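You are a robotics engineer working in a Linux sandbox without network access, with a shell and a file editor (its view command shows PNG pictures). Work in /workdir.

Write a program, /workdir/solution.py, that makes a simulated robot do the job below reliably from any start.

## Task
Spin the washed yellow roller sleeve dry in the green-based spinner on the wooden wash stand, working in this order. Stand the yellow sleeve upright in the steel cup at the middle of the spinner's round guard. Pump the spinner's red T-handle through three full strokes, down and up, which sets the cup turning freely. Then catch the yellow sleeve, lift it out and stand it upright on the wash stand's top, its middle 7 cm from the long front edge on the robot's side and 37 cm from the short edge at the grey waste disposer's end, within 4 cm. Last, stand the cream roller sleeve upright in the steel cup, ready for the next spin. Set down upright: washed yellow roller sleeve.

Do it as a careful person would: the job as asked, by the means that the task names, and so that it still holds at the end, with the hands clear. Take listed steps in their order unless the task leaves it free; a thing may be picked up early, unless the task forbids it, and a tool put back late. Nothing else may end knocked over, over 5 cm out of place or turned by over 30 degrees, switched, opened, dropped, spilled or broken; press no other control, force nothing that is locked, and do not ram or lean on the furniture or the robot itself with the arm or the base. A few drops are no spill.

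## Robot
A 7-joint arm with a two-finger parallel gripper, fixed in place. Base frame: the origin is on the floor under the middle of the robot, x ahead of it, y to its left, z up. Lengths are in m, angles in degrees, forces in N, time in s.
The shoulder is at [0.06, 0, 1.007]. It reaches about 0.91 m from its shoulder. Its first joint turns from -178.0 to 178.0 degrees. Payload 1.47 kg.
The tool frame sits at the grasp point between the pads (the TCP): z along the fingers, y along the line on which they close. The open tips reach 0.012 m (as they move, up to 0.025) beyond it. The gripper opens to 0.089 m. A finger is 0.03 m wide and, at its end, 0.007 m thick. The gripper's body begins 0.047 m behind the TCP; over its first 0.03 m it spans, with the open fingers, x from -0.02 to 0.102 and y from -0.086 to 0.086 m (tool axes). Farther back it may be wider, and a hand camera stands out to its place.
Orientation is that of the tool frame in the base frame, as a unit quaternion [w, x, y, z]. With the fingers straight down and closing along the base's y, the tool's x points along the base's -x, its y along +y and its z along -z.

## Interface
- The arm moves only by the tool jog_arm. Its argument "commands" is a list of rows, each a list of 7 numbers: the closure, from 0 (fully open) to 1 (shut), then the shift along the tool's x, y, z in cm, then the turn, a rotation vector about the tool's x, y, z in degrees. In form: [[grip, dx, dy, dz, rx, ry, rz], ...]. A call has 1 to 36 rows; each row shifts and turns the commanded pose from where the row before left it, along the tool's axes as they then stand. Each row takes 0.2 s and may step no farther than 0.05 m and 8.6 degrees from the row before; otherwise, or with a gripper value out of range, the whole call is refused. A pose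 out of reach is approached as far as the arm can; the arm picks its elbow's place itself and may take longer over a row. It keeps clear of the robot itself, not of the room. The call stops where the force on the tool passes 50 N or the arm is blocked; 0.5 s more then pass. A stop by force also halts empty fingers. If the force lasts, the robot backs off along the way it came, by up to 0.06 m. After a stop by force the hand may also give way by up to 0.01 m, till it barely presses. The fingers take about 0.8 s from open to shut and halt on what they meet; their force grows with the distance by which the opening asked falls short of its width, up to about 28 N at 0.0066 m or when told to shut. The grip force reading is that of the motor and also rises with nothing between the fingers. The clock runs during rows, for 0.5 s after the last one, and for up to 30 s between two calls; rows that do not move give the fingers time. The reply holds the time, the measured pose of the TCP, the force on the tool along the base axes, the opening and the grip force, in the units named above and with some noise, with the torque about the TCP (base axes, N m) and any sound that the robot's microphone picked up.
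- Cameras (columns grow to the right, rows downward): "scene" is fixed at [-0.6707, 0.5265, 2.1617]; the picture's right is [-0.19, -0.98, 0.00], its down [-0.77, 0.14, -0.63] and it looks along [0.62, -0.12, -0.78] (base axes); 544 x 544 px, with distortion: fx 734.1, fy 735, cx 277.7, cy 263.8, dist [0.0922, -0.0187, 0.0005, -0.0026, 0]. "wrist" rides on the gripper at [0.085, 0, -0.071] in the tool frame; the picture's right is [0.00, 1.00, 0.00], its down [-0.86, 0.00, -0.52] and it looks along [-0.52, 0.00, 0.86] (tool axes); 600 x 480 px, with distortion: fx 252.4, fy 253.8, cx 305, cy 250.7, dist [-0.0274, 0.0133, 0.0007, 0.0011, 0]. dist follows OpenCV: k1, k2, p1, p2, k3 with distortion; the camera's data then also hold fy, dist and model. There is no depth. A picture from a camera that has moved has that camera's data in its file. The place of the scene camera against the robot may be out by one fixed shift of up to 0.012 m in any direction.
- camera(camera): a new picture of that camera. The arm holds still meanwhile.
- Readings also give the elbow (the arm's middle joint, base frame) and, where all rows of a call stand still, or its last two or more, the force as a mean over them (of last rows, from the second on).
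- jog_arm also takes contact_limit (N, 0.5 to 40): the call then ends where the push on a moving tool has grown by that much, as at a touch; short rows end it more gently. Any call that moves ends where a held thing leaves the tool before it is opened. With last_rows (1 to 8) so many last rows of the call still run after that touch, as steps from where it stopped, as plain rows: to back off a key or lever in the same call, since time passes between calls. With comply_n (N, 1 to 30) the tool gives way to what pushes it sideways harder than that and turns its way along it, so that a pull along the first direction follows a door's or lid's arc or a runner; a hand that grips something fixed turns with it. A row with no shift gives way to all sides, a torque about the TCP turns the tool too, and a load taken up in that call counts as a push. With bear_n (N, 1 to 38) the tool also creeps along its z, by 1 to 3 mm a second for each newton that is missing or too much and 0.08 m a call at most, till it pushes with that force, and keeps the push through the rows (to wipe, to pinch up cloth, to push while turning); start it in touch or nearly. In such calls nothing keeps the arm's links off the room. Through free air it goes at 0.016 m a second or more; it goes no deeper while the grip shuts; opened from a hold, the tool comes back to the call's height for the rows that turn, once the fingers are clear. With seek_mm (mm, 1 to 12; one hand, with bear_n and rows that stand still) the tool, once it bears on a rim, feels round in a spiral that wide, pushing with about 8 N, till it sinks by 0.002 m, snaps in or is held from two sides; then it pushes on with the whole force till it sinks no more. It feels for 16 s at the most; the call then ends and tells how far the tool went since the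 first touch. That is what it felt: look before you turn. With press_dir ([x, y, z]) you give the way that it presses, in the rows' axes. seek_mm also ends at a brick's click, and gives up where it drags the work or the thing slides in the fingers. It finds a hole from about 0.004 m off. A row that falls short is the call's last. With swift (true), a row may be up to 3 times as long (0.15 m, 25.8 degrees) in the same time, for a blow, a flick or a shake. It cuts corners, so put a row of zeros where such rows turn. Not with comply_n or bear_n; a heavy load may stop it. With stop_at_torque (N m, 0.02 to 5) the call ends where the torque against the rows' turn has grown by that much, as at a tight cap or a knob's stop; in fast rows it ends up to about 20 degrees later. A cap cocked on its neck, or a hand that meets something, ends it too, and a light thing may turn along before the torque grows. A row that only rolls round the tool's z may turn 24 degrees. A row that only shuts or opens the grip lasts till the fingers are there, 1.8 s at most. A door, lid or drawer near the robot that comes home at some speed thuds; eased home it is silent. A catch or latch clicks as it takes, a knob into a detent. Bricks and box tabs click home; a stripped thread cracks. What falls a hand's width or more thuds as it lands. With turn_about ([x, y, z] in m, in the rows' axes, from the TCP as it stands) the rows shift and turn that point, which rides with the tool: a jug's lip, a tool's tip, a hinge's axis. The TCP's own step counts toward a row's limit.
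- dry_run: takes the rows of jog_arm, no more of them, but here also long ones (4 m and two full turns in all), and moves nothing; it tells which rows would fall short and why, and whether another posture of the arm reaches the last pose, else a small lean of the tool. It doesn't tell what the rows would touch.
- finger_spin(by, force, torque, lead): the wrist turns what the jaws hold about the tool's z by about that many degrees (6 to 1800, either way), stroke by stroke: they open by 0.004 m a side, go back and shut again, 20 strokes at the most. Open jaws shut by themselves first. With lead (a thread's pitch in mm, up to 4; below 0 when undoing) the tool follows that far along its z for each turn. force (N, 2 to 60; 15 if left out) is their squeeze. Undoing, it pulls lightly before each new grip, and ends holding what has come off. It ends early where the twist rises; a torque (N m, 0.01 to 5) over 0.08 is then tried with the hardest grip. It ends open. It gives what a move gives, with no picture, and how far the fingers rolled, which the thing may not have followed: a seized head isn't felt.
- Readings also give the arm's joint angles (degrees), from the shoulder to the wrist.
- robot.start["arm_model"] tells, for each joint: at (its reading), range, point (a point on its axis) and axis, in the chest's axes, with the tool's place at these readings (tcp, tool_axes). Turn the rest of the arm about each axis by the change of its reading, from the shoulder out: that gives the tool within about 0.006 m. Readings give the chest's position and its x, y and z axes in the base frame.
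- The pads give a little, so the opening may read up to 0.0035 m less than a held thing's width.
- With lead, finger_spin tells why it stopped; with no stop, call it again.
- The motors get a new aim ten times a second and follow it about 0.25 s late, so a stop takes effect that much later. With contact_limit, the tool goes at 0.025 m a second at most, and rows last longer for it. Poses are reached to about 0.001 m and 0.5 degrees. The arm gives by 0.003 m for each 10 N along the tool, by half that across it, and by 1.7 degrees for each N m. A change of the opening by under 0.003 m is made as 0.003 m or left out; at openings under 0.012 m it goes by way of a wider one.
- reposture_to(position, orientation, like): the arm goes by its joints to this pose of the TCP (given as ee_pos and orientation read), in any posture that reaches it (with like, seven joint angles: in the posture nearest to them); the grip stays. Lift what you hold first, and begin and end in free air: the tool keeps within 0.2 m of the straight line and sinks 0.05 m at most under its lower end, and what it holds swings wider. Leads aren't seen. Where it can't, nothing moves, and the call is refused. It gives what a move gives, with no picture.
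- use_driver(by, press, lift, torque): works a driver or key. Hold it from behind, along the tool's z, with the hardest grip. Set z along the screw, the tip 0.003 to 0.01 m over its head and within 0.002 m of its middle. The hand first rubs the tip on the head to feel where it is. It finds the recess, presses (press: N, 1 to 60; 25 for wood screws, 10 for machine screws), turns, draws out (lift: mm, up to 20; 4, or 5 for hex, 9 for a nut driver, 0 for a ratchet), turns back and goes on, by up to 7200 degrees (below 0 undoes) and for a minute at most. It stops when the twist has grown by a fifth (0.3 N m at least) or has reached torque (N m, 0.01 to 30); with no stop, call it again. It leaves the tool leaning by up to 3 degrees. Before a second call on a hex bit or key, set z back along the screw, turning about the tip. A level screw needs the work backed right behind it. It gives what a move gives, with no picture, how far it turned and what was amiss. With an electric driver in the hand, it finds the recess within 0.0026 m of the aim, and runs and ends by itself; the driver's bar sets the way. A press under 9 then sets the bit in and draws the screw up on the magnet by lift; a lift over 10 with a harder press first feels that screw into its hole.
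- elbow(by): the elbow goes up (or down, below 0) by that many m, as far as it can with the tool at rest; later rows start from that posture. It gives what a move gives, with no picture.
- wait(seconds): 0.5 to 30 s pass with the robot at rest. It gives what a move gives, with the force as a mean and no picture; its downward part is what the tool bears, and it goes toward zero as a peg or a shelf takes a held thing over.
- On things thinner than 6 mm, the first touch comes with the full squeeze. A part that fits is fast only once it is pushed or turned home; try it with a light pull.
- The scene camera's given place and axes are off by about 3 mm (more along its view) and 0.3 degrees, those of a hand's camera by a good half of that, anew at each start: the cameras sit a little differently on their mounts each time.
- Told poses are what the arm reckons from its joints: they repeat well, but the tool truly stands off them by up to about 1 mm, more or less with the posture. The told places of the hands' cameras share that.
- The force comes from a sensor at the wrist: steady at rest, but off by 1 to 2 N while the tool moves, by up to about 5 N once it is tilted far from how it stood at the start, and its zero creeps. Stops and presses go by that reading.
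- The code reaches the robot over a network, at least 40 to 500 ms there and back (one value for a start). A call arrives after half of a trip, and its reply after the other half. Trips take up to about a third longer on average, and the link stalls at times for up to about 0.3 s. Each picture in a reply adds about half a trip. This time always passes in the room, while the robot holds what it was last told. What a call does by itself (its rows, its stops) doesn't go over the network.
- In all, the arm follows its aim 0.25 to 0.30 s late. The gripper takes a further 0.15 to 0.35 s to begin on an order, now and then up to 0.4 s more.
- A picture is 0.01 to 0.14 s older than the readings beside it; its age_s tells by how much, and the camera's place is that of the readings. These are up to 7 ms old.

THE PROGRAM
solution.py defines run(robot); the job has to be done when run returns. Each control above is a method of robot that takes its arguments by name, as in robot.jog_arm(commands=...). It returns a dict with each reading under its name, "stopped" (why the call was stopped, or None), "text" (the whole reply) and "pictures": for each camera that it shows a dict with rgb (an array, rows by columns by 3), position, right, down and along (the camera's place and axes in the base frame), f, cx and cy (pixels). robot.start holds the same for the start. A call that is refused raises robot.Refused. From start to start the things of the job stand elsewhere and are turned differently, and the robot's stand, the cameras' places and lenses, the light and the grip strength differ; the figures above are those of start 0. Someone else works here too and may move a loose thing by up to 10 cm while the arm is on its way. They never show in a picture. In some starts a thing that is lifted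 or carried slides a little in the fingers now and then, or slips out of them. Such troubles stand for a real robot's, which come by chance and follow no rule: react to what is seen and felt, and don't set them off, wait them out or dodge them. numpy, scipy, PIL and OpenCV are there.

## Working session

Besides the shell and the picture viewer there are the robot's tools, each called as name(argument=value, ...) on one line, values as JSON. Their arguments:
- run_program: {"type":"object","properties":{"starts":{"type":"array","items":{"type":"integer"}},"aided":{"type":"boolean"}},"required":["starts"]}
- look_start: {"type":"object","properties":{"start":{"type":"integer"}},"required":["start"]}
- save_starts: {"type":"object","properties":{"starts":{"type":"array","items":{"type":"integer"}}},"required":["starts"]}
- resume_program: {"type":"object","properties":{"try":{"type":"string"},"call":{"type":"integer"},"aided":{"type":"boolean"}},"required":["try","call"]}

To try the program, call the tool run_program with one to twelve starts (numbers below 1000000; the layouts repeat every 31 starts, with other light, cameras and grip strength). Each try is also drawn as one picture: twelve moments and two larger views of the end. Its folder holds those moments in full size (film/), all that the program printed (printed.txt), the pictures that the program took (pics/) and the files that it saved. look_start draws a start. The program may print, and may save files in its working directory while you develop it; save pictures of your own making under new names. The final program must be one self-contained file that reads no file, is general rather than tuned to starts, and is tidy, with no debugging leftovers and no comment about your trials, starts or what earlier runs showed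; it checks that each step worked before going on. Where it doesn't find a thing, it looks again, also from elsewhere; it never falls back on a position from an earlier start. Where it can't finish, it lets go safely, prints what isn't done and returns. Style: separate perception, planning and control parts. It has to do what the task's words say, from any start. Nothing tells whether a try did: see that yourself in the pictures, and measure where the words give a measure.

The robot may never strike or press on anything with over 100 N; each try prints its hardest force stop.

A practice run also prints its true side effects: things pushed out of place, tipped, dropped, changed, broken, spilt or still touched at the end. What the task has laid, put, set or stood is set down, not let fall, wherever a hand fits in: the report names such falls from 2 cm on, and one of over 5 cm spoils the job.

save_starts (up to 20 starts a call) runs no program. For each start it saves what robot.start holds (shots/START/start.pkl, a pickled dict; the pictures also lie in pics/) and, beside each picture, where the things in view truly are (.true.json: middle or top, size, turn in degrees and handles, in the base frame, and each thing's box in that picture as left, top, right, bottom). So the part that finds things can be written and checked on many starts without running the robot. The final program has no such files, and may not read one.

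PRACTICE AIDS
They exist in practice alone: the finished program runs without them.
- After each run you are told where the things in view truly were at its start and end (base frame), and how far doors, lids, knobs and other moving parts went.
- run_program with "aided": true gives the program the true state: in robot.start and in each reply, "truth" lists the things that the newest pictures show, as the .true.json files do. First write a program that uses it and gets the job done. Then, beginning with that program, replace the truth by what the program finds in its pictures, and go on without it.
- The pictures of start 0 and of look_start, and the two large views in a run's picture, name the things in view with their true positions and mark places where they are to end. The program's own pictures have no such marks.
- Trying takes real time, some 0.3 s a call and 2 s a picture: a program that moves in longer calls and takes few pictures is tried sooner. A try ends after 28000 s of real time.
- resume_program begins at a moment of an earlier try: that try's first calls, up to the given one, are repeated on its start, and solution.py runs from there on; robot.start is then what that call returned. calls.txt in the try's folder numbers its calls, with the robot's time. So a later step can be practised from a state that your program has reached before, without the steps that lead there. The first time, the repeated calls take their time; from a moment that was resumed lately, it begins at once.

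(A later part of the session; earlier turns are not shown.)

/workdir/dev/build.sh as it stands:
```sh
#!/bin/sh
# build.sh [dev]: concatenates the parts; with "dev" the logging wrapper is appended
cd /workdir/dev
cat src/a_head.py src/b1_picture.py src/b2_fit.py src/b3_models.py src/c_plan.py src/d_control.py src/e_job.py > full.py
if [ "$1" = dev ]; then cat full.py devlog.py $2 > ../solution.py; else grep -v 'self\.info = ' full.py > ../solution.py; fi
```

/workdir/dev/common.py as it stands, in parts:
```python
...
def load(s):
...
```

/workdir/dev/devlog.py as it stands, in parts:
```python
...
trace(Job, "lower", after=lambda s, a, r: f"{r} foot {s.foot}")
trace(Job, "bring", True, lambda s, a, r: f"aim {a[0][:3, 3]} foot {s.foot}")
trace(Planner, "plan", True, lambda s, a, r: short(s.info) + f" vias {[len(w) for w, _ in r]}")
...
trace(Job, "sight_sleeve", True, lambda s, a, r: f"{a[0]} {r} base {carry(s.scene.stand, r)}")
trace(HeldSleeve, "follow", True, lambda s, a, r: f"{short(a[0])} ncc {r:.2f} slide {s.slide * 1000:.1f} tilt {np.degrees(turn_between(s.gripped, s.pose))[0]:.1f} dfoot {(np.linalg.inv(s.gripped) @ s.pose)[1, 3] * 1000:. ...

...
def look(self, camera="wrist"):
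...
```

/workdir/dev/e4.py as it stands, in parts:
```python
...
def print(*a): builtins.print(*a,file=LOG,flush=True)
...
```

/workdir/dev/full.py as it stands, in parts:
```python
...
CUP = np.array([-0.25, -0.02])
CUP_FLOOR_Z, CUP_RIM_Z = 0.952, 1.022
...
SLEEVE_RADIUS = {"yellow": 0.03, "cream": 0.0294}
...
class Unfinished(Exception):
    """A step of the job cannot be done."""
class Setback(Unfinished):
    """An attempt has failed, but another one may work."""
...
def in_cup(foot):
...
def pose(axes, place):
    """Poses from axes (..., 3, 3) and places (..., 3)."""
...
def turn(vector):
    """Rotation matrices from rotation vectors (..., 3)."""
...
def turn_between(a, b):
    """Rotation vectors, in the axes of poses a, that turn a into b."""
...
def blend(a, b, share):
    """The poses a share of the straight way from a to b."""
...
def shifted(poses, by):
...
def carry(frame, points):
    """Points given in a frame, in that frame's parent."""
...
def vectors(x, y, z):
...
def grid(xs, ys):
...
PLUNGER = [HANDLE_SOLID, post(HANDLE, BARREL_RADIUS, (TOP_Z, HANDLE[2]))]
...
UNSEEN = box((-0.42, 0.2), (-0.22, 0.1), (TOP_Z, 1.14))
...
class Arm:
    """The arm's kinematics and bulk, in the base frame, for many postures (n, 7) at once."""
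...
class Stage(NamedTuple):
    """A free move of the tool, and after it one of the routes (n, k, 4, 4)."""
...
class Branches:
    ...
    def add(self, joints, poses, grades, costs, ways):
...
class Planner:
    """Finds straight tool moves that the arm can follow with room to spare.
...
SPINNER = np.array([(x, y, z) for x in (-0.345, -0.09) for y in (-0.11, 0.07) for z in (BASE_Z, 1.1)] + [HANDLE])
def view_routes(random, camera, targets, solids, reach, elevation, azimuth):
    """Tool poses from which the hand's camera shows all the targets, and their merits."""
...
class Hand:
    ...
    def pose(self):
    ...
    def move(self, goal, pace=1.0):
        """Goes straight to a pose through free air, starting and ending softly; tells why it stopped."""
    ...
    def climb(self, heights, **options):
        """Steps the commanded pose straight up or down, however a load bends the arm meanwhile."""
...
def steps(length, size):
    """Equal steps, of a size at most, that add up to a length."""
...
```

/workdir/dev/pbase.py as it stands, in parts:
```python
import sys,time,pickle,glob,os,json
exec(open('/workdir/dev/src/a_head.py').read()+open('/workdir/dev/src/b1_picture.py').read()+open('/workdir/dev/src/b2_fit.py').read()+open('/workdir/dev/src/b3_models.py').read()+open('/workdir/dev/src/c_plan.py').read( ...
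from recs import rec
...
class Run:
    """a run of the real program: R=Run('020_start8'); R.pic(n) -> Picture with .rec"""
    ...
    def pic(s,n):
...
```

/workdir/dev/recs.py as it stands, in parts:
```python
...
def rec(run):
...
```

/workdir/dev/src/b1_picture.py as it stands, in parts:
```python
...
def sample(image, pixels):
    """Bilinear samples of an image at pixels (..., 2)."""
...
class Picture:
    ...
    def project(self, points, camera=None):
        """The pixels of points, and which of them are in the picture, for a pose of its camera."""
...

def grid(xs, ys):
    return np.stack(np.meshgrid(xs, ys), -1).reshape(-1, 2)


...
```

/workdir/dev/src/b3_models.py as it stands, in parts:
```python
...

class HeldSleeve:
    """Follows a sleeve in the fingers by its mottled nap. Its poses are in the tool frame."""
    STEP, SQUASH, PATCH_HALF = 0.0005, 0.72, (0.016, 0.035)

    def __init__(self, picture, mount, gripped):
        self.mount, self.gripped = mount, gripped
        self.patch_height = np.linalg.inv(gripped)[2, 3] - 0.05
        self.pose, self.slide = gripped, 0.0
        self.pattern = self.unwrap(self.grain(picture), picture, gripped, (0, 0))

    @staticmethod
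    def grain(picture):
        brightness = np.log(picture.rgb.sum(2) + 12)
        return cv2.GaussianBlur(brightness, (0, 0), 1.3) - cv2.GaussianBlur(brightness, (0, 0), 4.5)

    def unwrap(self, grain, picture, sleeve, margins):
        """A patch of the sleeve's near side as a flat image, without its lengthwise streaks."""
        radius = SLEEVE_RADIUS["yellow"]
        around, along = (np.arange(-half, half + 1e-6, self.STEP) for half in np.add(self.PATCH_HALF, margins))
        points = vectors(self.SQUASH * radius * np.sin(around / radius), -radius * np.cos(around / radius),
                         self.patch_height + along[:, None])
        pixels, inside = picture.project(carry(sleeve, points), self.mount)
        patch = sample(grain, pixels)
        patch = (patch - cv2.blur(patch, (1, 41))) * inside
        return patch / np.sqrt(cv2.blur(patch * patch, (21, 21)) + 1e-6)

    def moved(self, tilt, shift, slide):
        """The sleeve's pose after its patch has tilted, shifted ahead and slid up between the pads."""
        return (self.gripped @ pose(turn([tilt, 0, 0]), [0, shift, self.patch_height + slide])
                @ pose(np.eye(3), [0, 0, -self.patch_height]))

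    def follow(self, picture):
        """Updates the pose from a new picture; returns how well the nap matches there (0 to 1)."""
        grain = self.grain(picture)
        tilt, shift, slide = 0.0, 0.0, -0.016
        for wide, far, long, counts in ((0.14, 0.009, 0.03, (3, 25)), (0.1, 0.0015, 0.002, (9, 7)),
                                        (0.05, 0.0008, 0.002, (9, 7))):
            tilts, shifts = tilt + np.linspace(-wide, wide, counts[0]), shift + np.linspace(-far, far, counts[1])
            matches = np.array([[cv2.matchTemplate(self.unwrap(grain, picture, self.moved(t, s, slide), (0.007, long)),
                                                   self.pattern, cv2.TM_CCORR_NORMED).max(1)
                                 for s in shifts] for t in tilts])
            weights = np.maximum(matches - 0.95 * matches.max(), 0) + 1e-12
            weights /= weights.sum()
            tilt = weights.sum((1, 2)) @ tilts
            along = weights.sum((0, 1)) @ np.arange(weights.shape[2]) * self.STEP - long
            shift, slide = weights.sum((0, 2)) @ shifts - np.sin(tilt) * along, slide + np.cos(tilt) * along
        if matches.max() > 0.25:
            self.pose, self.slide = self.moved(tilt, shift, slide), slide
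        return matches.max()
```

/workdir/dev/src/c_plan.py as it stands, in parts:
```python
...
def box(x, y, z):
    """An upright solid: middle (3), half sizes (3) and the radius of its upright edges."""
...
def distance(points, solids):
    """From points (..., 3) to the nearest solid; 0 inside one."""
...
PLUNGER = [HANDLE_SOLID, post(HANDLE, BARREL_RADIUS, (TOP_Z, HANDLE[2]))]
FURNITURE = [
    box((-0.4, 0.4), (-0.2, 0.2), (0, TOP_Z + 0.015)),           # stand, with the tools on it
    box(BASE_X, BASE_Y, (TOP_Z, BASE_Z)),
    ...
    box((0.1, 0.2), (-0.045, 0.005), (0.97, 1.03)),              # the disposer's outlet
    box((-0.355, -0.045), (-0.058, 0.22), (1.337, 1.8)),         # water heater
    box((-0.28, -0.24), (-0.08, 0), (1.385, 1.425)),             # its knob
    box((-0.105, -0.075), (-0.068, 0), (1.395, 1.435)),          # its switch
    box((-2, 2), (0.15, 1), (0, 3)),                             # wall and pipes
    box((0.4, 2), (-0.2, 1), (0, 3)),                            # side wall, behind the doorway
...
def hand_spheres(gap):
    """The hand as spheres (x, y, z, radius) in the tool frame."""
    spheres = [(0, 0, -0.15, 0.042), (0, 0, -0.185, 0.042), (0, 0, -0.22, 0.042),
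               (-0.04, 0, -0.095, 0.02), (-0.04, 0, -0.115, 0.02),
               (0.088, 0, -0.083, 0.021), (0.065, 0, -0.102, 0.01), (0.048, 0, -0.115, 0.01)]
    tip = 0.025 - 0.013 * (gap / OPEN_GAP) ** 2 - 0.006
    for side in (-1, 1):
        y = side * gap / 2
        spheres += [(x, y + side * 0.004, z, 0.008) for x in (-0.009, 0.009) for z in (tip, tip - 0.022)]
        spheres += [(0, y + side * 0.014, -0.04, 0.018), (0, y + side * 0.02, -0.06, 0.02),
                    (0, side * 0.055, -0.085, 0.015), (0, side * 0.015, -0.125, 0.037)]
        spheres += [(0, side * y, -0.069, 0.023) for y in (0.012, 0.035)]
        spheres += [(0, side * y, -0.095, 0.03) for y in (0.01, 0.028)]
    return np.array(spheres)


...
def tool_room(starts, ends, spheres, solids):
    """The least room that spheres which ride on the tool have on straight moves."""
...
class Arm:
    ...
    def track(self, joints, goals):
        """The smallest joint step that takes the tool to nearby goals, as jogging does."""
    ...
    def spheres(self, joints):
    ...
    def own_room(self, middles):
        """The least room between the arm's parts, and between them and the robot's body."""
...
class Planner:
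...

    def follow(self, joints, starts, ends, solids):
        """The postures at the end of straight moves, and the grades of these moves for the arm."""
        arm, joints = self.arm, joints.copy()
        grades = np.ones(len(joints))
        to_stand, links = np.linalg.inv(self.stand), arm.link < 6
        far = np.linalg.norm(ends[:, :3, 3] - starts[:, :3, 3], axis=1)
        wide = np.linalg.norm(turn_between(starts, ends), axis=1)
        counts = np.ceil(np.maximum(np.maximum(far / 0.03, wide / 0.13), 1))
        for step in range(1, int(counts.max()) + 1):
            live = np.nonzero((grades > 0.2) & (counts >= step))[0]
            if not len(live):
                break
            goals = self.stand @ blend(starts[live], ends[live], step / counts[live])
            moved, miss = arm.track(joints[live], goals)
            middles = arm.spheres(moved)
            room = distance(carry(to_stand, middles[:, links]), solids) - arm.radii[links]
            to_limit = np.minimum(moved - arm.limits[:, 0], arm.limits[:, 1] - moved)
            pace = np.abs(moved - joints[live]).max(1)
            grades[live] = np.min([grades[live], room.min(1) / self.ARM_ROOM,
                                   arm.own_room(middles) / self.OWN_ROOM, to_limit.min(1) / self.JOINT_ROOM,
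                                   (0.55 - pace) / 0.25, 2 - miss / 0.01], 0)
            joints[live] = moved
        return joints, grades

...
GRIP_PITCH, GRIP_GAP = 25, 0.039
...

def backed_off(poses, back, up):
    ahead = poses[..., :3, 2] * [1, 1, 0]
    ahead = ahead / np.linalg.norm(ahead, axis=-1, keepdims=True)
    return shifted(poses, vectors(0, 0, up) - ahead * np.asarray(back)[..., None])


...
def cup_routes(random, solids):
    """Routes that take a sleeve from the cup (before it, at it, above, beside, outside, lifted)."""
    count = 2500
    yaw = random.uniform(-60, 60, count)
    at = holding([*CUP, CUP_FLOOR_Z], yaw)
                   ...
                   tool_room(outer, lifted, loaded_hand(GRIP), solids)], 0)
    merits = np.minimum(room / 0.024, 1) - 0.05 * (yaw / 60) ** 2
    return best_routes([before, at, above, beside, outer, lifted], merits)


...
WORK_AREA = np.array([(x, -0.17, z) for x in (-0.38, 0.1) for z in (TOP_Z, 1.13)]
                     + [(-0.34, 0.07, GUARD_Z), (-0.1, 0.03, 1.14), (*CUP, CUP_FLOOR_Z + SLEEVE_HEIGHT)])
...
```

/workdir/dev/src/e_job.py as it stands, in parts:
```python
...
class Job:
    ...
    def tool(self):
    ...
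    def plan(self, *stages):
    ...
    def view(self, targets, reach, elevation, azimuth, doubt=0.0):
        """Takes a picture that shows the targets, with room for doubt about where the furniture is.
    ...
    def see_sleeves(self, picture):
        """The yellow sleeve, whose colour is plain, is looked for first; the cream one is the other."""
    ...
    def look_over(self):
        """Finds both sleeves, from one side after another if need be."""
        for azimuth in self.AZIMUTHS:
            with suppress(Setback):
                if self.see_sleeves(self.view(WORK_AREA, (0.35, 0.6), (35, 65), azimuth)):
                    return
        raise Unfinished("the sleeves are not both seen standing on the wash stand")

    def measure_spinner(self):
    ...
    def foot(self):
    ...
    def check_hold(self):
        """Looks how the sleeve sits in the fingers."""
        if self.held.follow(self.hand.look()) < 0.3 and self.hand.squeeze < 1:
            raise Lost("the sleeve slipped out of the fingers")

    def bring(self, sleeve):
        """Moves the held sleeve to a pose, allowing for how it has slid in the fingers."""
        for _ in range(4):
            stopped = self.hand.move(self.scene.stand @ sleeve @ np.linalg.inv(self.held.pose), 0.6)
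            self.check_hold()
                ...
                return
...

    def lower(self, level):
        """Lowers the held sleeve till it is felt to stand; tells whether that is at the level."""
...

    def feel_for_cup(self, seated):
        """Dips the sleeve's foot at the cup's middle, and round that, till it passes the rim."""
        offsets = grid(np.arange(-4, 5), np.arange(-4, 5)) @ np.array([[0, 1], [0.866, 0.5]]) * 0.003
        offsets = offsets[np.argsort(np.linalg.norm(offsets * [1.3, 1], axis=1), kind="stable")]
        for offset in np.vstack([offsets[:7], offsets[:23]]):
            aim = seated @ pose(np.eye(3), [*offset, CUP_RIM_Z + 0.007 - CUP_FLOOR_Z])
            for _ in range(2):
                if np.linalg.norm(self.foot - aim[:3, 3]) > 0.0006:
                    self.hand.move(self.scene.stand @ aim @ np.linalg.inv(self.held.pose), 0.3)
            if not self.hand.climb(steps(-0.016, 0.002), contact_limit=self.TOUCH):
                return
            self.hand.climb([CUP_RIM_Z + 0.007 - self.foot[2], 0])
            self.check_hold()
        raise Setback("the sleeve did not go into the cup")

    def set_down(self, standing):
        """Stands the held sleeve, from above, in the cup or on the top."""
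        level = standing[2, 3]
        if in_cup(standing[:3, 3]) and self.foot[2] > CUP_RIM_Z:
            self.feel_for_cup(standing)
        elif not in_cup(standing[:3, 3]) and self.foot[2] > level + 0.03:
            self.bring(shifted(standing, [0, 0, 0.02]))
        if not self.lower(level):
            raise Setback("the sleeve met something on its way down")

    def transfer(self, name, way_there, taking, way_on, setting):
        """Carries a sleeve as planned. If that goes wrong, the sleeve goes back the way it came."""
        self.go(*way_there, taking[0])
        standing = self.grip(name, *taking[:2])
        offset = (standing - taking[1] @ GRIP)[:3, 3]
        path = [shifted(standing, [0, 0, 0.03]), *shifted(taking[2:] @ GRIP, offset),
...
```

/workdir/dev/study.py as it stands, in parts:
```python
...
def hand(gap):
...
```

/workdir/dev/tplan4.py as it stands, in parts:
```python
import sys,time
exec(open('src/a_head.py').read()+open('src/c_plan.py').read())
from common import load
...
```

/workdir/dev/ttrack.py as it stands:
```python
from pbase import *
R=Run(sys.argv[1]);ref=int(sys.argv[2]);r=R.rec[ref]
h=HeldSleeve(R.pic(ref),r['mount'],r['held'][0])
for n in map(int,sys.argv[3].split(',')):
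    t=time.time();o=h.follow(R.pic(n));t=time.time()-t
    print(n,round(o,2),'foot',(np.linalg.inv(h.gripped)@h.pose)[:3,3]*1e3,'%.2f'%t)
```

```bash
cd /workdir/dev
python - <<'E'
import re
def sub(f,a,b):
    s=open(f).read();assert s.count(a)==1,(f,a,s.count(a));open(f,'w').write(s.replace(a,b))
c='src/c_plan.py'
sub(c,'''FURNITURE = [
    box((-0.4, 0.4)''','''HEATER = [box((-0.355, -0.045), (-0.058, 0.22), (1.337, 1.8)),
          box((-0.28, -0.24), (-0.08, 0), (1.385, 1.425)),       # its knob
          box((-0.105, -0.075), (-0.068, 0), (1.395, 1.435))]    # its switch
FURNITURE = HEATER + [
    box((-0.4, 0.4)''')
sub(c,'''    box((-0.355, -0.045), (-0.058, 0.22), (1.337, 1.8)),         # water heater
    box((-0.28, -0.24), (-0.08, 0), (1.385, 1.425)),             # its knob
    box((-0.105, -0.075), (-0.068, 0), (1.395, 1.435)),          # its switch
''','')
sub(c,"(-0.04, 0, -0.095, 0.02), (-0.04, 0, -0.115, 0.02)","(-0.04, 0, -0.095, 0.025), (-0.04, 0, -0.115, 0.025)")
sub(c,"np.minimum(room / 0.024, 1) - 0.05 * (yaw / 60)","np.minimum(room / 0.02, 1) - 0.05 * (yaw / 60)")
sub(c,'''    def follow(self, joints, starts, ends, solids):
        """The postures at the end of straight moves, and the grades of these moves for the arm."""
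        arm, joints = self.arm, joints.copy()
        grades = np.ones(len(joints))
        to_stand, links = np.linalg.inv(self.stand), arm.link < 6
''','''    def margins(self, joints, solids):
        """The grades (n, 9) of postures: for the room round the arm, within it and at each joint."""
        arm, links = self.arm, self.arm.link < 6
        middles = arm.spheres(joints)
        room = distance(carry(np.linalg.inv(self.stand), middles[:, links]), solids) - arm.radii[links]
        to_limit = np.minimum(joints - arm.limits[:, 0], arm.limits[:, 1] - joints)
        return np.column_stack([room.min(1) / self.ARM_ROOM, arm.own_room(middles) / self.OWN_ROOM,
                                to_limit / self.JOINT_ROOM])

    def follow(self, joints, starts, ends, solids):
        """The postures at the end of straight moves, and the grades of these moves for the arm.

        A margin that a move widens does not count against it, so the arm can leave a tight spot.
        """
        joints, grades, first = joints.copy(), np.ones(len(joints)), self.margins(joints, solids)
''')
sub(c,'''            moved, miss = arm.track(joints[live], goals)
            middles = arm.spheres(moved)
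            room = distance(carry(to_stand, middles[:, links]), solids) - arm.radii[links]
            to_limit = np.minimum(moved - arm.limits[:, 0], arm.limits[:, 1] - moved)
            pace = np.abs(moved - joints[live]).max(1)
            grades[live] = np.min([grades[live], room.min(1) / self.ARM_ROOM,
                                   arm.own_room(middles) / self.OWN_ROOM, to_limit.min(1) / self.JOINT_ROOM,
                                   (0.55 - pace) / 0.25, 2 - miss / 0.01], 0)
''','''            moved, miss = self.arm.track(joints[live], goals)
            margins = self.margins(moved, solids)
            margins[margins > first[live] + 0.02] = 1
            pace = np.abs(moved - joints[live]).max(1)
            grades[live] = np.min([grades[live], margins.min(1), (0.55 - pace) / 0.25, 2 - miss / 0.01], 0)
''')
sub(c,'''def backed_off(poses, back, up):''','''def carrying(tool, held, sleeve):
    """The tool's pose that brings a held sleeve to a pose, leaning it back if the heater is in the hand's way.

    A slight turn is left out, because the arm shifts more exactly than it turns.
    """
    leans = np.radians(np.arange(9))
    goals = sleeve @ pose(turn(vectors(leans, 0, 0)), np.zeros(3)) @ np.linalg.inv(held)
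    room = tool_room(blend(tool, goals, 0.5), goals, hand_spheres(GRIP_GAP), HEATER)
    best = np.argmax(np.minimum(room, 0.013) - 0.01 * leans)
    if room[best] < 0.007:
        raise Setback("the sleeve has slid too far to be carried on")
    if np.linalg.norm(turn_between(tool, goals[best])) < 0.02:
        return shifted(tool, (sleeve - tool @ held)[:3, 3])
    return goals[best]


def backed_off(poses, back, up):''')
e='src/e_job.py'
sub(e,"stopped = self.hand.move(self.scene.stand @ sleeve @ np.linalg.inv(self.held.pose), 0.6)","stopped = self.hand.move(self.scene.stand @ carrying(self.tool, self.held.pose, sleeve), 0.6)")
s=open(e).read();a=s.index('    def feel_for_cup');b=s.index('    def transfer(')
s=s[:a]+'''    def feel_for_cup(self, seated):
        """Dips the sleeve's foot at the cup's middle, and round that, till it passes the rim.

        The squeezed sleeve has more play across the hand than along it.
        """
        offsets = grid([0, -0.006, 0.006], np.arange(-3, 4) * 0.004)
        offsets = offsets[np.argsort(np.linalg.norm(offsets * [1.5, 1], axis=1), kind="stable")]
        for offset in np.vstack([offsets[:3], offsets[:13]]):
            aim = seated @ pose(np.eye(3), [*offset, CUP_RIM_Z + 0.007 - CUP_FLOOR_Z])
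            self.bring(aim)
            self.hand.move(self.scene.stand @ shifted(self.tool, aim[:3, 3] - self.foot), 0.3)
            if not self.hand.climb(steps(-0.016, 0.002), contact_limit=self.TOUCH):
                return
            self.hand.climb([aim[2, 3] - self.foot[2], 0])
            self.check_hold()
        raise Setback("the sleeve did not go into the cup")

    def set_down(self, standing):
        """Stands the held sleeve, from above, in the cup or on the top."""
        level = standing[2, 3]
        if in_cup(standing[:3, 3]) and self.foot[2] > CUP_RIM_Z:
            self.feel_for_cup(standing)
            if np.linalg.norm(turn_between(self.tool @ self.held.pose, standing)) > 0.035:
                self.bring(pose(standing[:3, :3], [*self.foot[:2], level + 0.035]))
        elif not in_cup(standing[:3, 3]) and self.foot[2] > level + 0.03:
            self.bring(shifted(standing, [0, 0, 0.02]))
        if not self.lower(level):
            raise Setback("the sleeve met something on its way down")

'''+s[b:]
open(e,'w').write(s)
m='src/b3_models.py'
sub(m,"tilt, shift, slide = 0.0, 0.0, -0.016","tilt, shift, slide = 0.0, -0.004, -0.016")
sub(m,"((0.14, 0.009, 0.03, (3, 25)),","((0.14, 0.016, 0.03, (3, 43)),")
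E
export OMP_NUM_THREADS=1 OPENBLAS_NUM_THREADS=1
python ttrack.py 022_start96 7 8,13,14,15,16,17,27,40,41; python ttrack.py 022_start45 7 8,11,14,16,25,35; python ttrack.py 020_start8 33 34,40,118; ls -t tplan*.py; cat tplan4.py
```

```text
8 0.81 foot [ 0.    -0.859  0.216] 0.84
13 0.65 foot [ 0.    -0.515 -1.423] 0.81
14 0.27 foot [ 0.     8.767 -8.853] 0.86
15 0.29 foot [ 0.     6.351 -9.885] 0.86
16 0.31 foot [ 0.     7.507 -9.106] 0.87
17 0.31 foot [ 0.     8.11  -8.881] 0.90
27 0.31 foot [ 0.     7.986 -9.042] 0.92
40 0.27 foot [ 0.     9.527 -8.882] 0.95
41 0.27 foot [-0.     9.357 -8.629] 0.89
8 0.71 foot [0.    1.45  0.132] 0.86
11 0.66 foot [-0.     6.967 -5.881] 0.88
14 0.65 foot [-0.     7.841 -5.676] 0.86
16 0.64 foot [ 0.     4.759 -4.976] 0.86
25 0.65 foot [-0.     2.092 -4.017] 0.82
35 0.66 foot [-0.    -0.19  -3.117] 0.87
34 0.87 foot [ 0.    -0.065 -0.025] 0.93
40 0.71 foot [ -0.      3.988 -39.89 ] 0.87
118 0.73 foot [  0.    -28.484 -15.269] 0.95
tplan4.py
tplan.py
tplan3.py
tplan2.py
import sys,time
exec(open('src/a_head.py').read()+open('src/c_plan.py').read())
from common import load
from kin import rot_of
import kin
np.set_printoptions(precision=3,suppress=True,linewidth=170)
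s=int(sys.argv[1])
d,th,R,c=load(s);stand=pose(R,c);inv=np.linalg.inv(stand)
ye,cr=[carry(inv,np.array(th[n]['centre']))[:2] for n in ('washed roller sleeve','roller sleeve')]
arm=Arm(d);P=Planner(arm,stand);q=np.radians(d['joint angles']);T=inv@pose(rot_of(d['orientation']),d['ee_pos']);A=kin.Arm(d)
fix=FURNITURE+PLUNGER;Y,C,K,G=sleeve_solid(ye),sleeve_solid(cr),sleeve_solid(CUP,CUP_FLOOR_Z),sleeve_solid(GOAL)
rng=P.random
def rev(r): return r[0][:,::-1],r[1]
st=[Stage(*table_routes(rng,ye,fix+[C]),fix+[C,Y]),Stage(*rev(cup_routes(rng,fix+[C])),fix+[C],GRIP)]
for S in st:
    k=rng.choice(len(S.routes),2000);TT=stand@S.routes[k,0]
    qq,e=A.ik(rng.uniform(A.lim[:,0],A.lim[:,1],(2000,7)),TT[:,:3,3],TT[:,:3,:3],40,0.2);ok=e<5e-4;qq=qq[ok];k=k[ok]
    q2,g=P.follow_routes(qq,S.routes[k],S.solids);print(len(g),(g>.7).sum())
    for i in np.nonzero(g>.7)[0][:25]:
        r=S.routes[k[i]];print(np.degrees(qq[i]).round(),np.degrees(q2[i]).round(),np.degrees(np.arctan2(-r[0,0,2],r[0,1,2])).round(),r[0,:3,3],r[-1,2,3].round(2))
trees=[Branches() for _ in range(3)];trees[0].add(q[None],T[None],1,0,[[]])
for r in range(30):
    for S,a,b in zip(st,trees,trees[1:]):
        if a.ways: P.try_routes(S,a,b);P.grow(S,a)
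    print(r,[(len(t.ways),round(t.grades.max(),2) if t.ways else 0) for t in trees])
t=trees[1]
for i in rng.choice(len(t.ways),20): print(np.degrees(t.joints[i]).round(),t.poses[i,:3,3],t.grades[i].round(2))
```

```bash
cd /workdir/dev; export OMP_NUM_THREADS=1 OPENBLAS_NUM_THREADS=1; cat > z13.py <<'E'
from pbase import *
R=Run('022_start96');ref=7;r=R.rec[ref]
h=HeldSleeve(R.pic(ref),r['mount'],r['held'][0])
for n in (15,27):
  p=R.pic(n);g=h.grain(p);res=[]
  for sq in (0.66,.72,.8,.9):
    h.SQUASH=sq
    for t in np.radians([-6,-3,0,3,6,9,12]):
      for s in np.arange(-.03,.004,.001):
        m=cv2.matchTemplate(h.unwrap(g,p,h.moved(t,s,-0.014),(0.014,0.025)),h.pattern,cv2.TM_CCORR_NORMED)
        i,j=np.unravel_index(m.argmax(),m.shape);res.append((m.max(),sq,np.degrees(t),s*1e3,-14+i*.5-25,j*.5-14))
  res=np.array(res);print(res[np.argsort(-res[:,0])[:8]].round(2))
h.SQUASH=.72
ims=[h.unwrap(h.grain(R.pic(7)),R.pic(7),h.gripped,(0.01,0.025))]
b=res[np.argmax(res[:,0])];h.SQUASH=b[1]
ims.append(h.unwrap(g,p,h.moved(np.radians(b[2]),b[3]/1e3,b[4]/1e3),(0.01,0.025)))
cv2.imwrite('o.png',cv2.resize(np.clip(128+50*np.hstack(ims),0,255).astype(np.uint8)[::-1],None,fx=4,fy=4,interpolation=cv2.INTER_CUBIC))
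E
python z13.py
```

```text
[[  0.7    0.8    6.   -13.   -12.5   -7.5 ]
 [  0.69   0.8    6.   -12.   -13.    -7.5 ]
 [  0.67   0.8    9.   -14.   -11.    -7.5 ]
 [  0.66   0.8    9.   -13.   -11.5   -7.5 ]
 [  0.62   0.8    3.   -11.   -14.5   -8.  ]
 [  0.62   0.8    6.   -14.   -12.5   -7.5 ]
 [  0.61   0.8    6.   -11.   -13.5   -8.  ]
 [  0.61   0.8    9.   -15.   -11.    -7.5 ]]
[[  0.71   0.8    6.   -13.   -12.5   -7.5 ]
 [  0.7    0.8    6.   -12.   -13.    -8.  ]
 [  0.68   0.8    9.   -14.   -11.    -7.5 ]
 [  0.66   0.8    9.   -13.   -11.5   -7.5 ]
 [  0.64   0.8    3.   -11.   -14.5   -8.  ]
 [  0.62   0.8    6.   -11.   -13.5   -8.  ]
 [  0.62   0.8    3.   -12.   -14.    -8.  ]
 [  0.62   0.8    6.   -14.   -12.5   -7.5 ]]
```

View /workdir/dev/o.png

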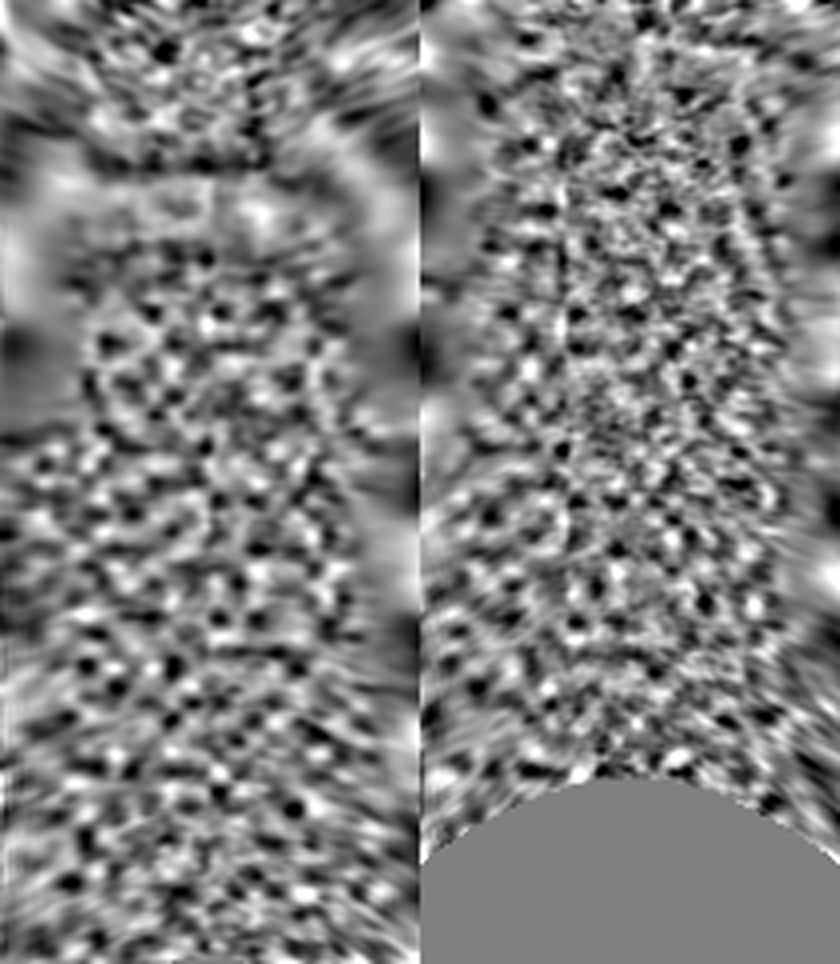

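```bash
cd /workdir/dev; export OMP_NUM_THREADS=1 OPENBLAS_NUM_THREADS=1; cp src/b3_models.py /tmp/b3_old.py; python - <<'E'
m='src/b3_models.py';s=open(m).read();a=s.index('class HeldSleeve')
s=s[:a]+'''class HeldSleeve:
    """Follows a sleeve in the fingers by its mottled nap. Its poses are in the tool frame.

    A state tells how a patch of it has tilted, shifted ahead and slid up between the pads,
    and to what share of its width it is squashed.
    """
    STEP, PATCH_HALF, SPIN_MARGIN = 0.0005, (0.016, 0.035), 0.013
    # For each round of the search: the reach in tilt, shift, slide and squash, and how many values are tried.
    ROUNDS = [((0.14, 0.016, 0.03, 0), (3, 29, 1, 1)), ((0.07, 0.0012, 0.003, 0.08), (3, 3, 1, 5)),
              ((0.1, 0.0015, 0.002, 0), (9, 7, 1, 1)), ((0.05, 0.0008, 0.002, 0), (9, 7, 1, 1))]

    def __init__(self, picture, mount, gripped):
        self.mount, self.gripped = mount, gripped
        self.patch_height = np.linalg.inv(gripped)[2, 3] - 0.05
        self.pose, self.slide = gripped, 0.0
        self.pattern = self.unwrap(self.grain(picture), picture, (0, 0, 0, 0.72), (0, 0))

    @staticmethod
    def grain(picture):
        brightness = np.log(picture.rgb.sum(2) + 12)
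        return cv2.GaussianBlur(brightness, (0, 0), 1.3) - cv2.GaussianBlur(brightness, (0, 0), 4.5)

    def moved(self, tilt, shift, slide):
        return (self.gripped @ pose(turn([tilt, 0, 0]), [0, shift, self.patch_height + slide])
                @ pose(np.eye(3), [0, 0, -self.patch_height]))

    def unwrap(self, grain, picture, state, margins):
        """The patch on the sleeve's near side as a flat image, without its lengthwise streaks."""
        radius = SLEEVE_RADIUS["yellow"]
        around, along = (np.arange(-half, half + 1e-6, self.STEP) for half in np.add(self.PATCH_HALF, margins))
        points = vectors(state[3] * radius * np.sin(around / radius), -radius * np.cos(around / radius),
                         self.patch_height + along[:, None])
        pixels, inside = picture.project(carry(self.moved(*state[:3]), points), self.mount)
        patch = sample(grain, pixels)
        patch = (patch - cv2.blur(patch, (1, 41))) * inside
        return patch / np.sqrt(cv2.blur(patch * patch, (21, 21)) + 1e-6)

    def follow(self, picture):
        """Updates the pose from a new picture; returns how well the nap matches there (0 to 1)."""
        grain, state = self.grain(picture), np.array([0, -0.004, -0.016, 0.74])
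        for reaches, counts in self.ROUNDS:
            trials = state + reaches * grid(*(np.linspace(-1, 1, count) * (count > 1) for count in counts))
            matches = np.array([cv2.matchTemplate(self.unwrap(grain, picture, trial, (self.SPIN_MARGIN, reaches[2])),
                                                  self.pattern, cv2.TM_CCORR_NORMED).max(1) for trial in trials])
            weights = np.maximum(matches - 0.95 * matches.max(), 0) + 1e-12
            weights /= weights.sum()
            state = weights.sum(1) @ trials
            along = weights.sum(0) @ np.arange(weights.shape[1]) * self.STEP - reaches[2]
            state[1:3] += -np.sin(state[0]) * along, np.cos(state[0]) * along
        self.info = state
        if matches.max() > 0.3:
            self.pose, self.slide = self.moved(*state[:3]), state[2]
        return matches.max()
'''
open(m,'w').write(s)
f='src/b1_picture.py';s=open(f).read()
s=s.replace('''def grid(xs, ys):
    return np.stack(np.meshgrid(xs, ys), -1).reshape(-1, 2)''','''def grid(*values):
    """All combinations of one value from each list."""
    return np.stack(np.meshgrid(*values), -1).reshape(-1, len(values))''')
open(f,'w').write(s)
E
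sed -i "s/'%.2f'%t)/'%.2f'%t,h.info*[57.3,1e3,1e3,1])/" ttrack.py
python ttrack.py 022_start96 7 8,13,14,15,16,17,27,40,41; python ttrack.py 022_start45 7 8,11,14,16,25,35; python ttrack.py 020_start8 33 34,40,118
```

```text
8 0.83 foot [ 0.    -0.689  0.128] 0.99 [-0.24  -0.077  0.127  0.74 ]
13 0.76 foot [-0.    -1.094 -1.85 ] 0.97 [-0.512  0.214 -1.856  0.769]
14 0.7 foot [  0.      4.718 -11.068] 0.92 [  7.172 -13.557 -12.213   0.787]
15 0.72 foot [  0.      4.462 -11.078] 0.90 [  7.092 -13.61  -12.197   0.78 ]
16 0.7 foot [  0.      4.514 -11.039] 0.95 [  7.113 -13.612 -12.165   0.78 ]
17 0.73 foot [  0.      4.396 -11.051] 0.95 [  7.098 -13.693 -12.173   0.78 ]
27 0.73 foot [  0.      4.073 -11.232] 0.91 [  6.889 -13.485 -12.288   0.78 ]
40 0.73 foot [  0.      4.802 -10.88 ] 0.97 [  7.27  -13.723 -12.057   0.783]
41 0.73 foot [  0.      4.647 -10.877] 1.05 [  7.235 -13.788 -12.042   0.781]
8 0.71 foot [-0.     1.427  0.155] 0.93 [0.532 0.071 0.149 0.713]
11 0.71 foot [ 0.     7.24  -5.974] 0.92 [ 2.383  1.162 -6.1    0.758]
14 0.71 foot [-0.     7.112 -6.021] 0.91 [ 2.343  1.137 -6.143  0.76 ]
16 0.69 foot [ 0.     5.082 -5.055] 0.92 [ 0.515  3.768 -5.061  0.752]
25 0.69 foot [ 0.     2.674 -4.017] 0.90 [-0.08   2.878 -4.017  0.748]
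35 0.69 foot [-0.    -0.05  -3.189] 0.87 [-0.844  2.103 -3.205  0.74 ]
34 0.87 foot [ 0.    -0.099 -0.024] 0.84 [-0.051  0.03  -0.024  0.718]
40 0.76 foot [  0.      2.293 -40.796] 0.82 [ -2.147   7.774 -40.899   0.759]
118 0.82 foot [  0.    -26.772 -15.481] 0.83 [-11.687   2.861 -18.513   0.779]
```

```bash
cd /workdir/dev; export OMP_NUM_THREADS=1 OPENBLAS_NUM_THREADS=1; cat > z14.py <<'E'
from pbase import *
names=[os.path.basename(d) for d in sorted(glob.glob('/workdir/runs/02[12]*'))][int(sys.argv[1])::2]
for name in names:
    R=Run(name);holds=[]
    for i,r in enumerate(R.rec):
        if r['held'] is not None:
            if R.rec[i-1]['held'] is None: holds.append((i,[]))
            holds[-1][1].append(i+1)
    out=[]
    for k,(ref,ns) in enumerate(holds):
        r=R.rec[ref];h=HeldSleeve(R.pic(ref),r['mount'],r['held'][0]);n=ns[min(len(ns)-1,5)]
        o=h.follow(R.pic(n));f=(np.linalg.inv(h.gripped)@h.pose)[1:3,3]*1e3
        wrong=h.follow(R.pic(holds[(k+1)%len(holds)][1][0])) if k==1 else h.follow(R.pic(ref-2))
        out.append(f'{o:.2f} {f.round(1)} w{wrong:.2f}')
    print(name,' | '.join(out),flush=True)
E
python z14.py 0 > o1.txt & python z14.py 1 > o2.txt; wait; cat o1.txt o2.txt; sed -n 1,60p tplan3.py
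```

```text
021_start124 0.71 [ 1.5 -0.2] w0.13 | 0.77 [-1.7 -0.1] w0.18 | 0.84 [0.6 1.1] w0.16
021_start127 0.48 [ 6.5 -6.3] w0.15 | 0.56 [-0.6 -0.2] w0.20 | 0.73 [-0.3 -0.2] w0.18
021_start129 0.81 [1.5 0.2] w0.16 | 0.80 [ 1.6 -2.2] w0.24 | 0.88 [1.6 0.2] w0.19
021_start131 0.73 [0.5 0.1] w0.17 | 0.77 [-1.  -0.1] w0.19 | 0.84 [1.8 0.4] w0.21
021_start14 
021_start15 0.54 [-1.4 -0.4] w0.15 | 0.57 [ 2.  -1.5] w0.17 | 0.75 [ 0.3 -2.9] w0.11
022_start132 0.74 [ 0.7 -0.6] w0.15 | 0.74 [ 0.1 -0. ] w0.17 | 0.80 [0.5 0.1] w0.19
022_start134 0.80 [-0.2 -0.1] w0.15 | 0.80 [1.2 0.2] w0.19 | 0.84 [2.3 0.4] w0.16
022_start137 0.80 [1.4 0.2] w0.18 | 0.80 [-0.6 -1. ] w0.15 | 0.91 [0.8 0.1] w0.17
022_start140 0.55 [1.9 0.2] w0.17 | 0.54 [ 2.1 -4.1] w0.17 | 0.77 [1.4 0.3] w0.17
022_start142 
022_start45 0.70 [ 7.7 -5.8] w0.15 | 0.66 [0.  0.3] w0.18 | 0.83 [ 1.1 -1. ] w0.09
021_start126 0.79 [ 2.2 -4.4] w0.18 | 0.80 [1.3 0.1] w0.19 | 0.85 [ 0.2 -0.2] w0.14
021_start128 0.64 [ 0.  -0.1] w0.15 | 0.66 [-2.2 -0.3] w0.17 | 0.81 [ 0.6 -0. ] w0.12
021_start130 0.68 [5.1 0.9] w0.11 | 0.63 [-0.4  0.2] w0.15 | 0.84 [-0. -0.] w0.15
021_start136 0.85 [ 0.1 -0. ] w0.16 | 0.84 [-0.6  0.6] w0.19 | 0.87 [ 1.1 -1. ] w0.13
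021_start146 0.85 [-0.   0.1] w0.20 | 0.83 [1.2 0.2] w0.20 | 0.82 [1.4 0.2] w0.18 | 0.86 [ 0.  -0.1] w0.21
021_start96 
022_start133 0.87 [ 0.3 -1.4] w0.11 | 0.87 [-0.4 -0.5] w0.17 | 0.88 [ 0.2 -0.4] w0.19
022_start135 0.54 [2.3 0.5] w0.12 | 0.55 [3.4 0.5] w0.17 | 0.80 [-0.2 -1.1] w0.15
022_start14 0.51 [-3.  -0.5] w0.11 | 0.51 [1.5 0.2] w0.15 | 0.71 [1.6 0.3] w0.12
022_start141 0.67 [ 1.2 -0.3] w0.15 | 0.76 [ 1.2 -0.3] w0.19 | 0.85 [-1.1  0. ] w0.15
022_start143 0.50 [1.5 0.3] w0.18 | 0.48 [ 1.3 -0.3] w0.18 | 0.63 [0.2 0. ] w0.19
022_start96 0.76 [-1.1 -1.9] w0.20 | 0.75 [0.6 0.1] w0.15 | 0.82 [-0.  0.] w0.13
import sys,time
exec(open('src/a_head.py').read()+open('src/c_plan.py').read())
from common import load
import kin
np.set_printoptions(precision=3,suppress=True,linewidth=170)
for s in map(int,sys.argv[1:]):
    d,th,R,c=load(s);stand=pose(R,c);inv=np.linalg.inv(stand)
    ye,cr=[carry(inv,np.array(th[n]['centre']))[:2] for n in ('washed roller sleeve','roller sleeve')]
    arm=Arm(d);P=Planner(arm);A=kin.Arm(d)
    print('start',s,'shoulder',carry(inv,arm.points[0]),'mast',carry(inv,np.array([-.11,.175,0])),'yellow',ye,'cream',cr)
    fix=FURNITURE+PLUNGER;Y,C,K,G=sleeve_solid(ye),sleeve_solid(cr),sleeve_solid(CUP,CUP_FLOOR_Z),sleeve_solid(GOAL)
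    rng=P.random;sol=fix+[Y,C]
    routes,m=transfer_routes(rng,ye,fix+[C])
    yaw=np.degrees(np.arctan2(-routes[:,:,0,2],routes[:,:,1,2]))
    print('yaw pick',np.percentile(yaw[:,0],[0,10,50,90,100]),'cup',np.percentile(yaw[:,-1],[0,10,50,90,100]))
    k=rng.choice(len(m),3000);T=stand@routes[k,0]
    q,e=A.ik(rng.uniform(A.lim[:,0],A.lim[:,1],(3000,7)),T[:,:3,3],T[:,:3,:3],40,0.2);ok=e<5e-4;q=q[ok];k=k[ok]
    for leg in range(8):
        q,g=P.follow(q,routes[k,leg],routes[k,leg+1],stand,sol)
        bad=g<0.35;mid=arm.spheres(q[bad]);L=arm.link<6
        room=(distance(carry(inv,mid[:,L]),sol)-arm.radii[L]).min(1);own=arm.own_room(mid);lim=np.minimum(q[bad]-arm.limits[:,0],arm.limits[:,1]-q[bad])
        print(leg,len(q),'bad',bad.sum(),'room',(room<.014).sum(),'own',(own<.009).sum(),'lim',(lim<.086).sum(0))
        q=q[~bad];k=k[~bad]
        if not len(q): break
        if leg in(2,3): print(np.degrees(q[:6]).round(),yaw[k[:6]][:,[0,3,4,-1]].round(),routes[k[:6],3:5,:3,3].reshape(-1,6))
```

```bash
cd /workdir/dev; export OMP_NUM_THREADS=1 OPENBLAS_NUM_THREADS=1; cat ../runs/022_start142/log.txt | cut -c1-170 | head -30; cat > z15.py <<'E'
from pbase import *
import common
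R=Run('022_start142');d,th,Rm,c=common.load(18)
d=pickle.load(open('/workdir/shots/18/start.pkl','rb'))
r=R.rec[-1];arm=Arm(d);stand=pose(Rm,c);rng=np.random.default_rng(0);P=Planner(arm,stand,rng)
q=r['joints'];T=np.linalg.inv(stand)@r['tool'];print(np.degrees(q),T[:3,3],(np.linalg.inv(stand)@arm.links(q[None])[0,6]@arm.tool)[:3,3])
sol=FURNITURE+PLUNGER+[UNSEEN];print(P.margins(q[None],sol))
for az in ((-45,-5),(5,45)):
    t=time.time();o=P.plan(q,T,[Stage(*view_routes(rng,r['mount'],SPINNER,sol,(0.27,0.38),(45,70),az),sol)]);print(P.info,len(o[0][0]),time.time()-t)
R=Run('022_start96');r=R.rec[7];h=HeldSleeve(R.pic(7),r['mount'],r['held'][0]);h.follow(R.pic(14));r=R.rec[13];T=np.linalg.inv(r['stand'])@r['tool']
A=(T@h.gripped)[:3,:3];A=turn([0,0,np.arctan2(A[1,0],A[0,0])])
for z in (1.0625,1.038,1.029,0.987):
  for y in (0,.012):
    S=pose(A,[*CUP,z])@pose(np.eye(3),[0,y,0]);G=carrying(T,h.pose,S);print(z,y,np.degrees(turn_between(S,G@h.pose)),tool_room(G[None],G[None],hand_spheres(GRIP_GAP),HEATER))
E
python z15.py
```

```text
   0.0 c0   > find_spinner
   0.0 c0     = find_stand [ 0.5474 -0.3947  0.952 ] yaw -135.5 q 0.93
   0.0 c0     > view arr(7, 3) [0.4200, 0.6200]
   0.0 c0       = plan [6, 0.7711, 2.1457] vias [0] (0.5s)
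   5.6 c2     = find_stand [ 0.5472 -0.3941  0.952 ] yaw -135.4 q 1.00
   5.6 c2     = fit_stand True [[48 24], [48 24]] cup(base) [ 0.5446 -0.3897  0.952 ] yaw -135.31 (0.1s)
   5.6 c2   = search_sleeve yellow pic1 True [0.9529] [-0.0542 -0.1584  0.9   ] (0.1s)
   5.6 c2   = search_sleeve cream pic1 True [0.9647] [-0.2835 -0.1629  0.9   ] (0.1s)
   5.6 c2   > measure_spinner
   5.6 c2     > view arr(9, 3) [0.2700, 0.3800]
   5.6 c2       ! plan NoWay('the arm has no clear way')
   5.6 c2     ! view NoWay('the arm has no clear way')
   5.6 c2     > view arr(9, 3) [0.2700, 0.3800]
   5.6 c2       ! plan NoWay('the arm has no clear way')
   5.6 c2     ! view NoWay('the arm has no clear way')
   5.6 c2     = fit_stand True [[48 24], [48 24]] cup(base) [ 0.5446 -0.3897  0.952 ] yaw -135.31 (0.1s)
   5.6 c2   > look_over
   5.6 c2     > view arr(7, 3) [0.3500, 0.6000]
   5.6 c2       ! plan NoWay('the arm has no clear way')
   5.6 c2     ! view NoWay('the arm has no clear way')
   5.6 c2     > view arr(7, 3) [0.3500, 0.6000]
   5.6 c2       ! plan NoWay('the arm has no clear way')
   5.6 c2     ! view NoWay('the arm has no clear way')
   5.6 c2     > view arr(7, 3) [0.3500, 0.6000]
   5.6 c2       ! plan NoWay('the arm has no clear way')
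   5.6 c2     ! view NoWay('the arm has no clear way')
   5.6 c2     > view arr(7, 3) [0.3500, 0.6000]
   5.6 c2       ! plan NoWay('the arm has no clear way')
   5.6 c2     ! view NoWay('the arm has no clear way')
   5.6 c2   ! look_over Unfinished('the sleeves are not both seen standing on the wash stand')
[-176.5    7.4  148.    35.2  -12.4  120.5   38.5] [-0.188 -0.322  1.466] [-0.188 -0.323  1.466]
[[ 7.273  2.811 -0.107  7.9    1.929  2.729 11.614  4.107  9.75 ]]
(1, np.float64(1.0), np.float64(2.798541167877334)) 1 0.20952892303466797
(1, np.float64(1.0), np.float64(3.9425070528572403)) 1 0.2117140293121338
1.0625 0 [ 6.921  0.083 -0.005] [0.005]Traceback (most recent call last):
  File "/workdir/dev/z15.py", line 14, in <module>
    S=pose(A,[*CUP,z])@pose(np.eye(3),[0,y,0]);G=carrying(T,h.pose,S);print(z,y,np.degrees(turn_between(S,G@h.pose)),tool_room(G[None],G[None],hand_spheres(GRIP_GAP),HEATER))
                                                 ~~~~~~~~^^^^^^^^^^^^
  File "<string>", line 882, in carrying
pbase.Setback: the sleeve has slid too far to be carried on
```

```bash
cd /workdir/dev; export OMP_NUM_THREADS=1 OPENBLAS_NUM_THREADS=1; sed -i 's/leans = np.radians(np.arange(9))/leans = np.radians(np.arange(13))/' src/c_plan.py
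python - <<'E'
def sub(f,a,b):
    s=open(f).read();assert s.count(a)==1,(f,a,s.count(a));open(f,'w').write(s.replace(a,b))
sub('src/b3_models.py','if matches.max() > 0.3:','if matches.max() > self.MATCH:')
sub('src/b3_models.py','STEP, PATCH_HALF, SPIN_MARGIN = 0.0005, (0.016, 0.035), 0.013','STEP, PATCH_HALF, SPIN_MARGIN, MATCH = 0.0005, (0.016, 0.035), 0.013, 0.33')
sub('src/b3_models.py','''        """Updates the pose from a new picture; returns how well the nap matches there (0 to 1)."""''','''        """Updates the pose from a new picture; tells whether the nap is found in it."""''')
sub('src/b3_models.py','''        self.info = state
        if matches.max() > self.MATCH:
            self.pose, self.slide = self.moved(*state[:3]), state[2]
        return matches.max()
''','''        self.info = (matches.max(), state)
        if matches.max() < self.MATCH:
            return False
        self.pose, self.slide = self.moved(*state[:3]), state[2]
        return True
''')
sub('src/e_job.py','if self.held.follow(self.hand.look()) < 0.3 and self.hand.squeeze < 1:','if not self.held.follow(self.hand.look()) and self.hand.squeeze < 1:')
sub('src/e_job.py','''        for azimuth in self.AZIMUTHS:
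            with suppress(Setback):
                if self.see_sleeves(self.view(WORK_AREA, (0.35, 0.6), (35, 65), azimuth)):
                    return
        raise Unfinished("the sleeves are not both seen standing on the wash stand")
''','''        trouble = "the sleeves are not both seen standing on the wash stand"
        for azimuth in self.AZIMUTHS:
            with suppress(Setback):
                if self.see_sleeves(self.view(WORK_AREA, (0.35, 0.6), (35, 65), azimuth)):
                    return
        raise Unfinished(trouble)
'''.replace('        trouble = "the sleeves are not both seen standing on the wash stand"\n','').replace('Unfinished(trouble)','Unfinished("no view showed both sleeves standing on the wash stand")'))
sub('devlog.py','ncc {r:.2f} slide','ncc {s.info[0]:.2f} slide')
sub('devlog.py','''lambda s, a, r: f"aim {a[0][:3, 3]} foot {s.foot}")''','''lambda s, a, r: f"aim {a[0][:3, 3]} foot {s.foot} lean {np.degrees(turn_between(a[0], s.tool @ s.held.pose))[0]:.1f} heater {tool_room(s.tool[None], s.tool[None], hand_spheres(GRIP_GAP), HEATER)[0] * 1000:.0f}")''')
sub('ttrack.py','round(o,2)','round(h.info[0],2)');sub('ttrack.py','h.info*','h.info[1]*')
E
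python z15.py | tail -8
```

```text
1.0625 0 [11.  0. -0.] [0.023]
1.0625 0.012 [12.  0.  0.] [0.016]
1.038 0 [ 6.921  0.083 -0.005] [0.009]
1.038 0.012 [10.  0.  0.] [0.013]
1.029 0 [ 6.921  0.083 -0.005] [0.013]
1.029 0.012 [ 9. -0.  0.] [0.014]
0.987 0 [ 0. -0. -0.] [0.025]
0.987 0.012 [ 0. -0. -0.] [0.023]
```

```bash
cd /workdir/dev; ./build.sh dev; cd ..; python -c "import solution" && rm -f log.txt
```

```text
(no output)
```

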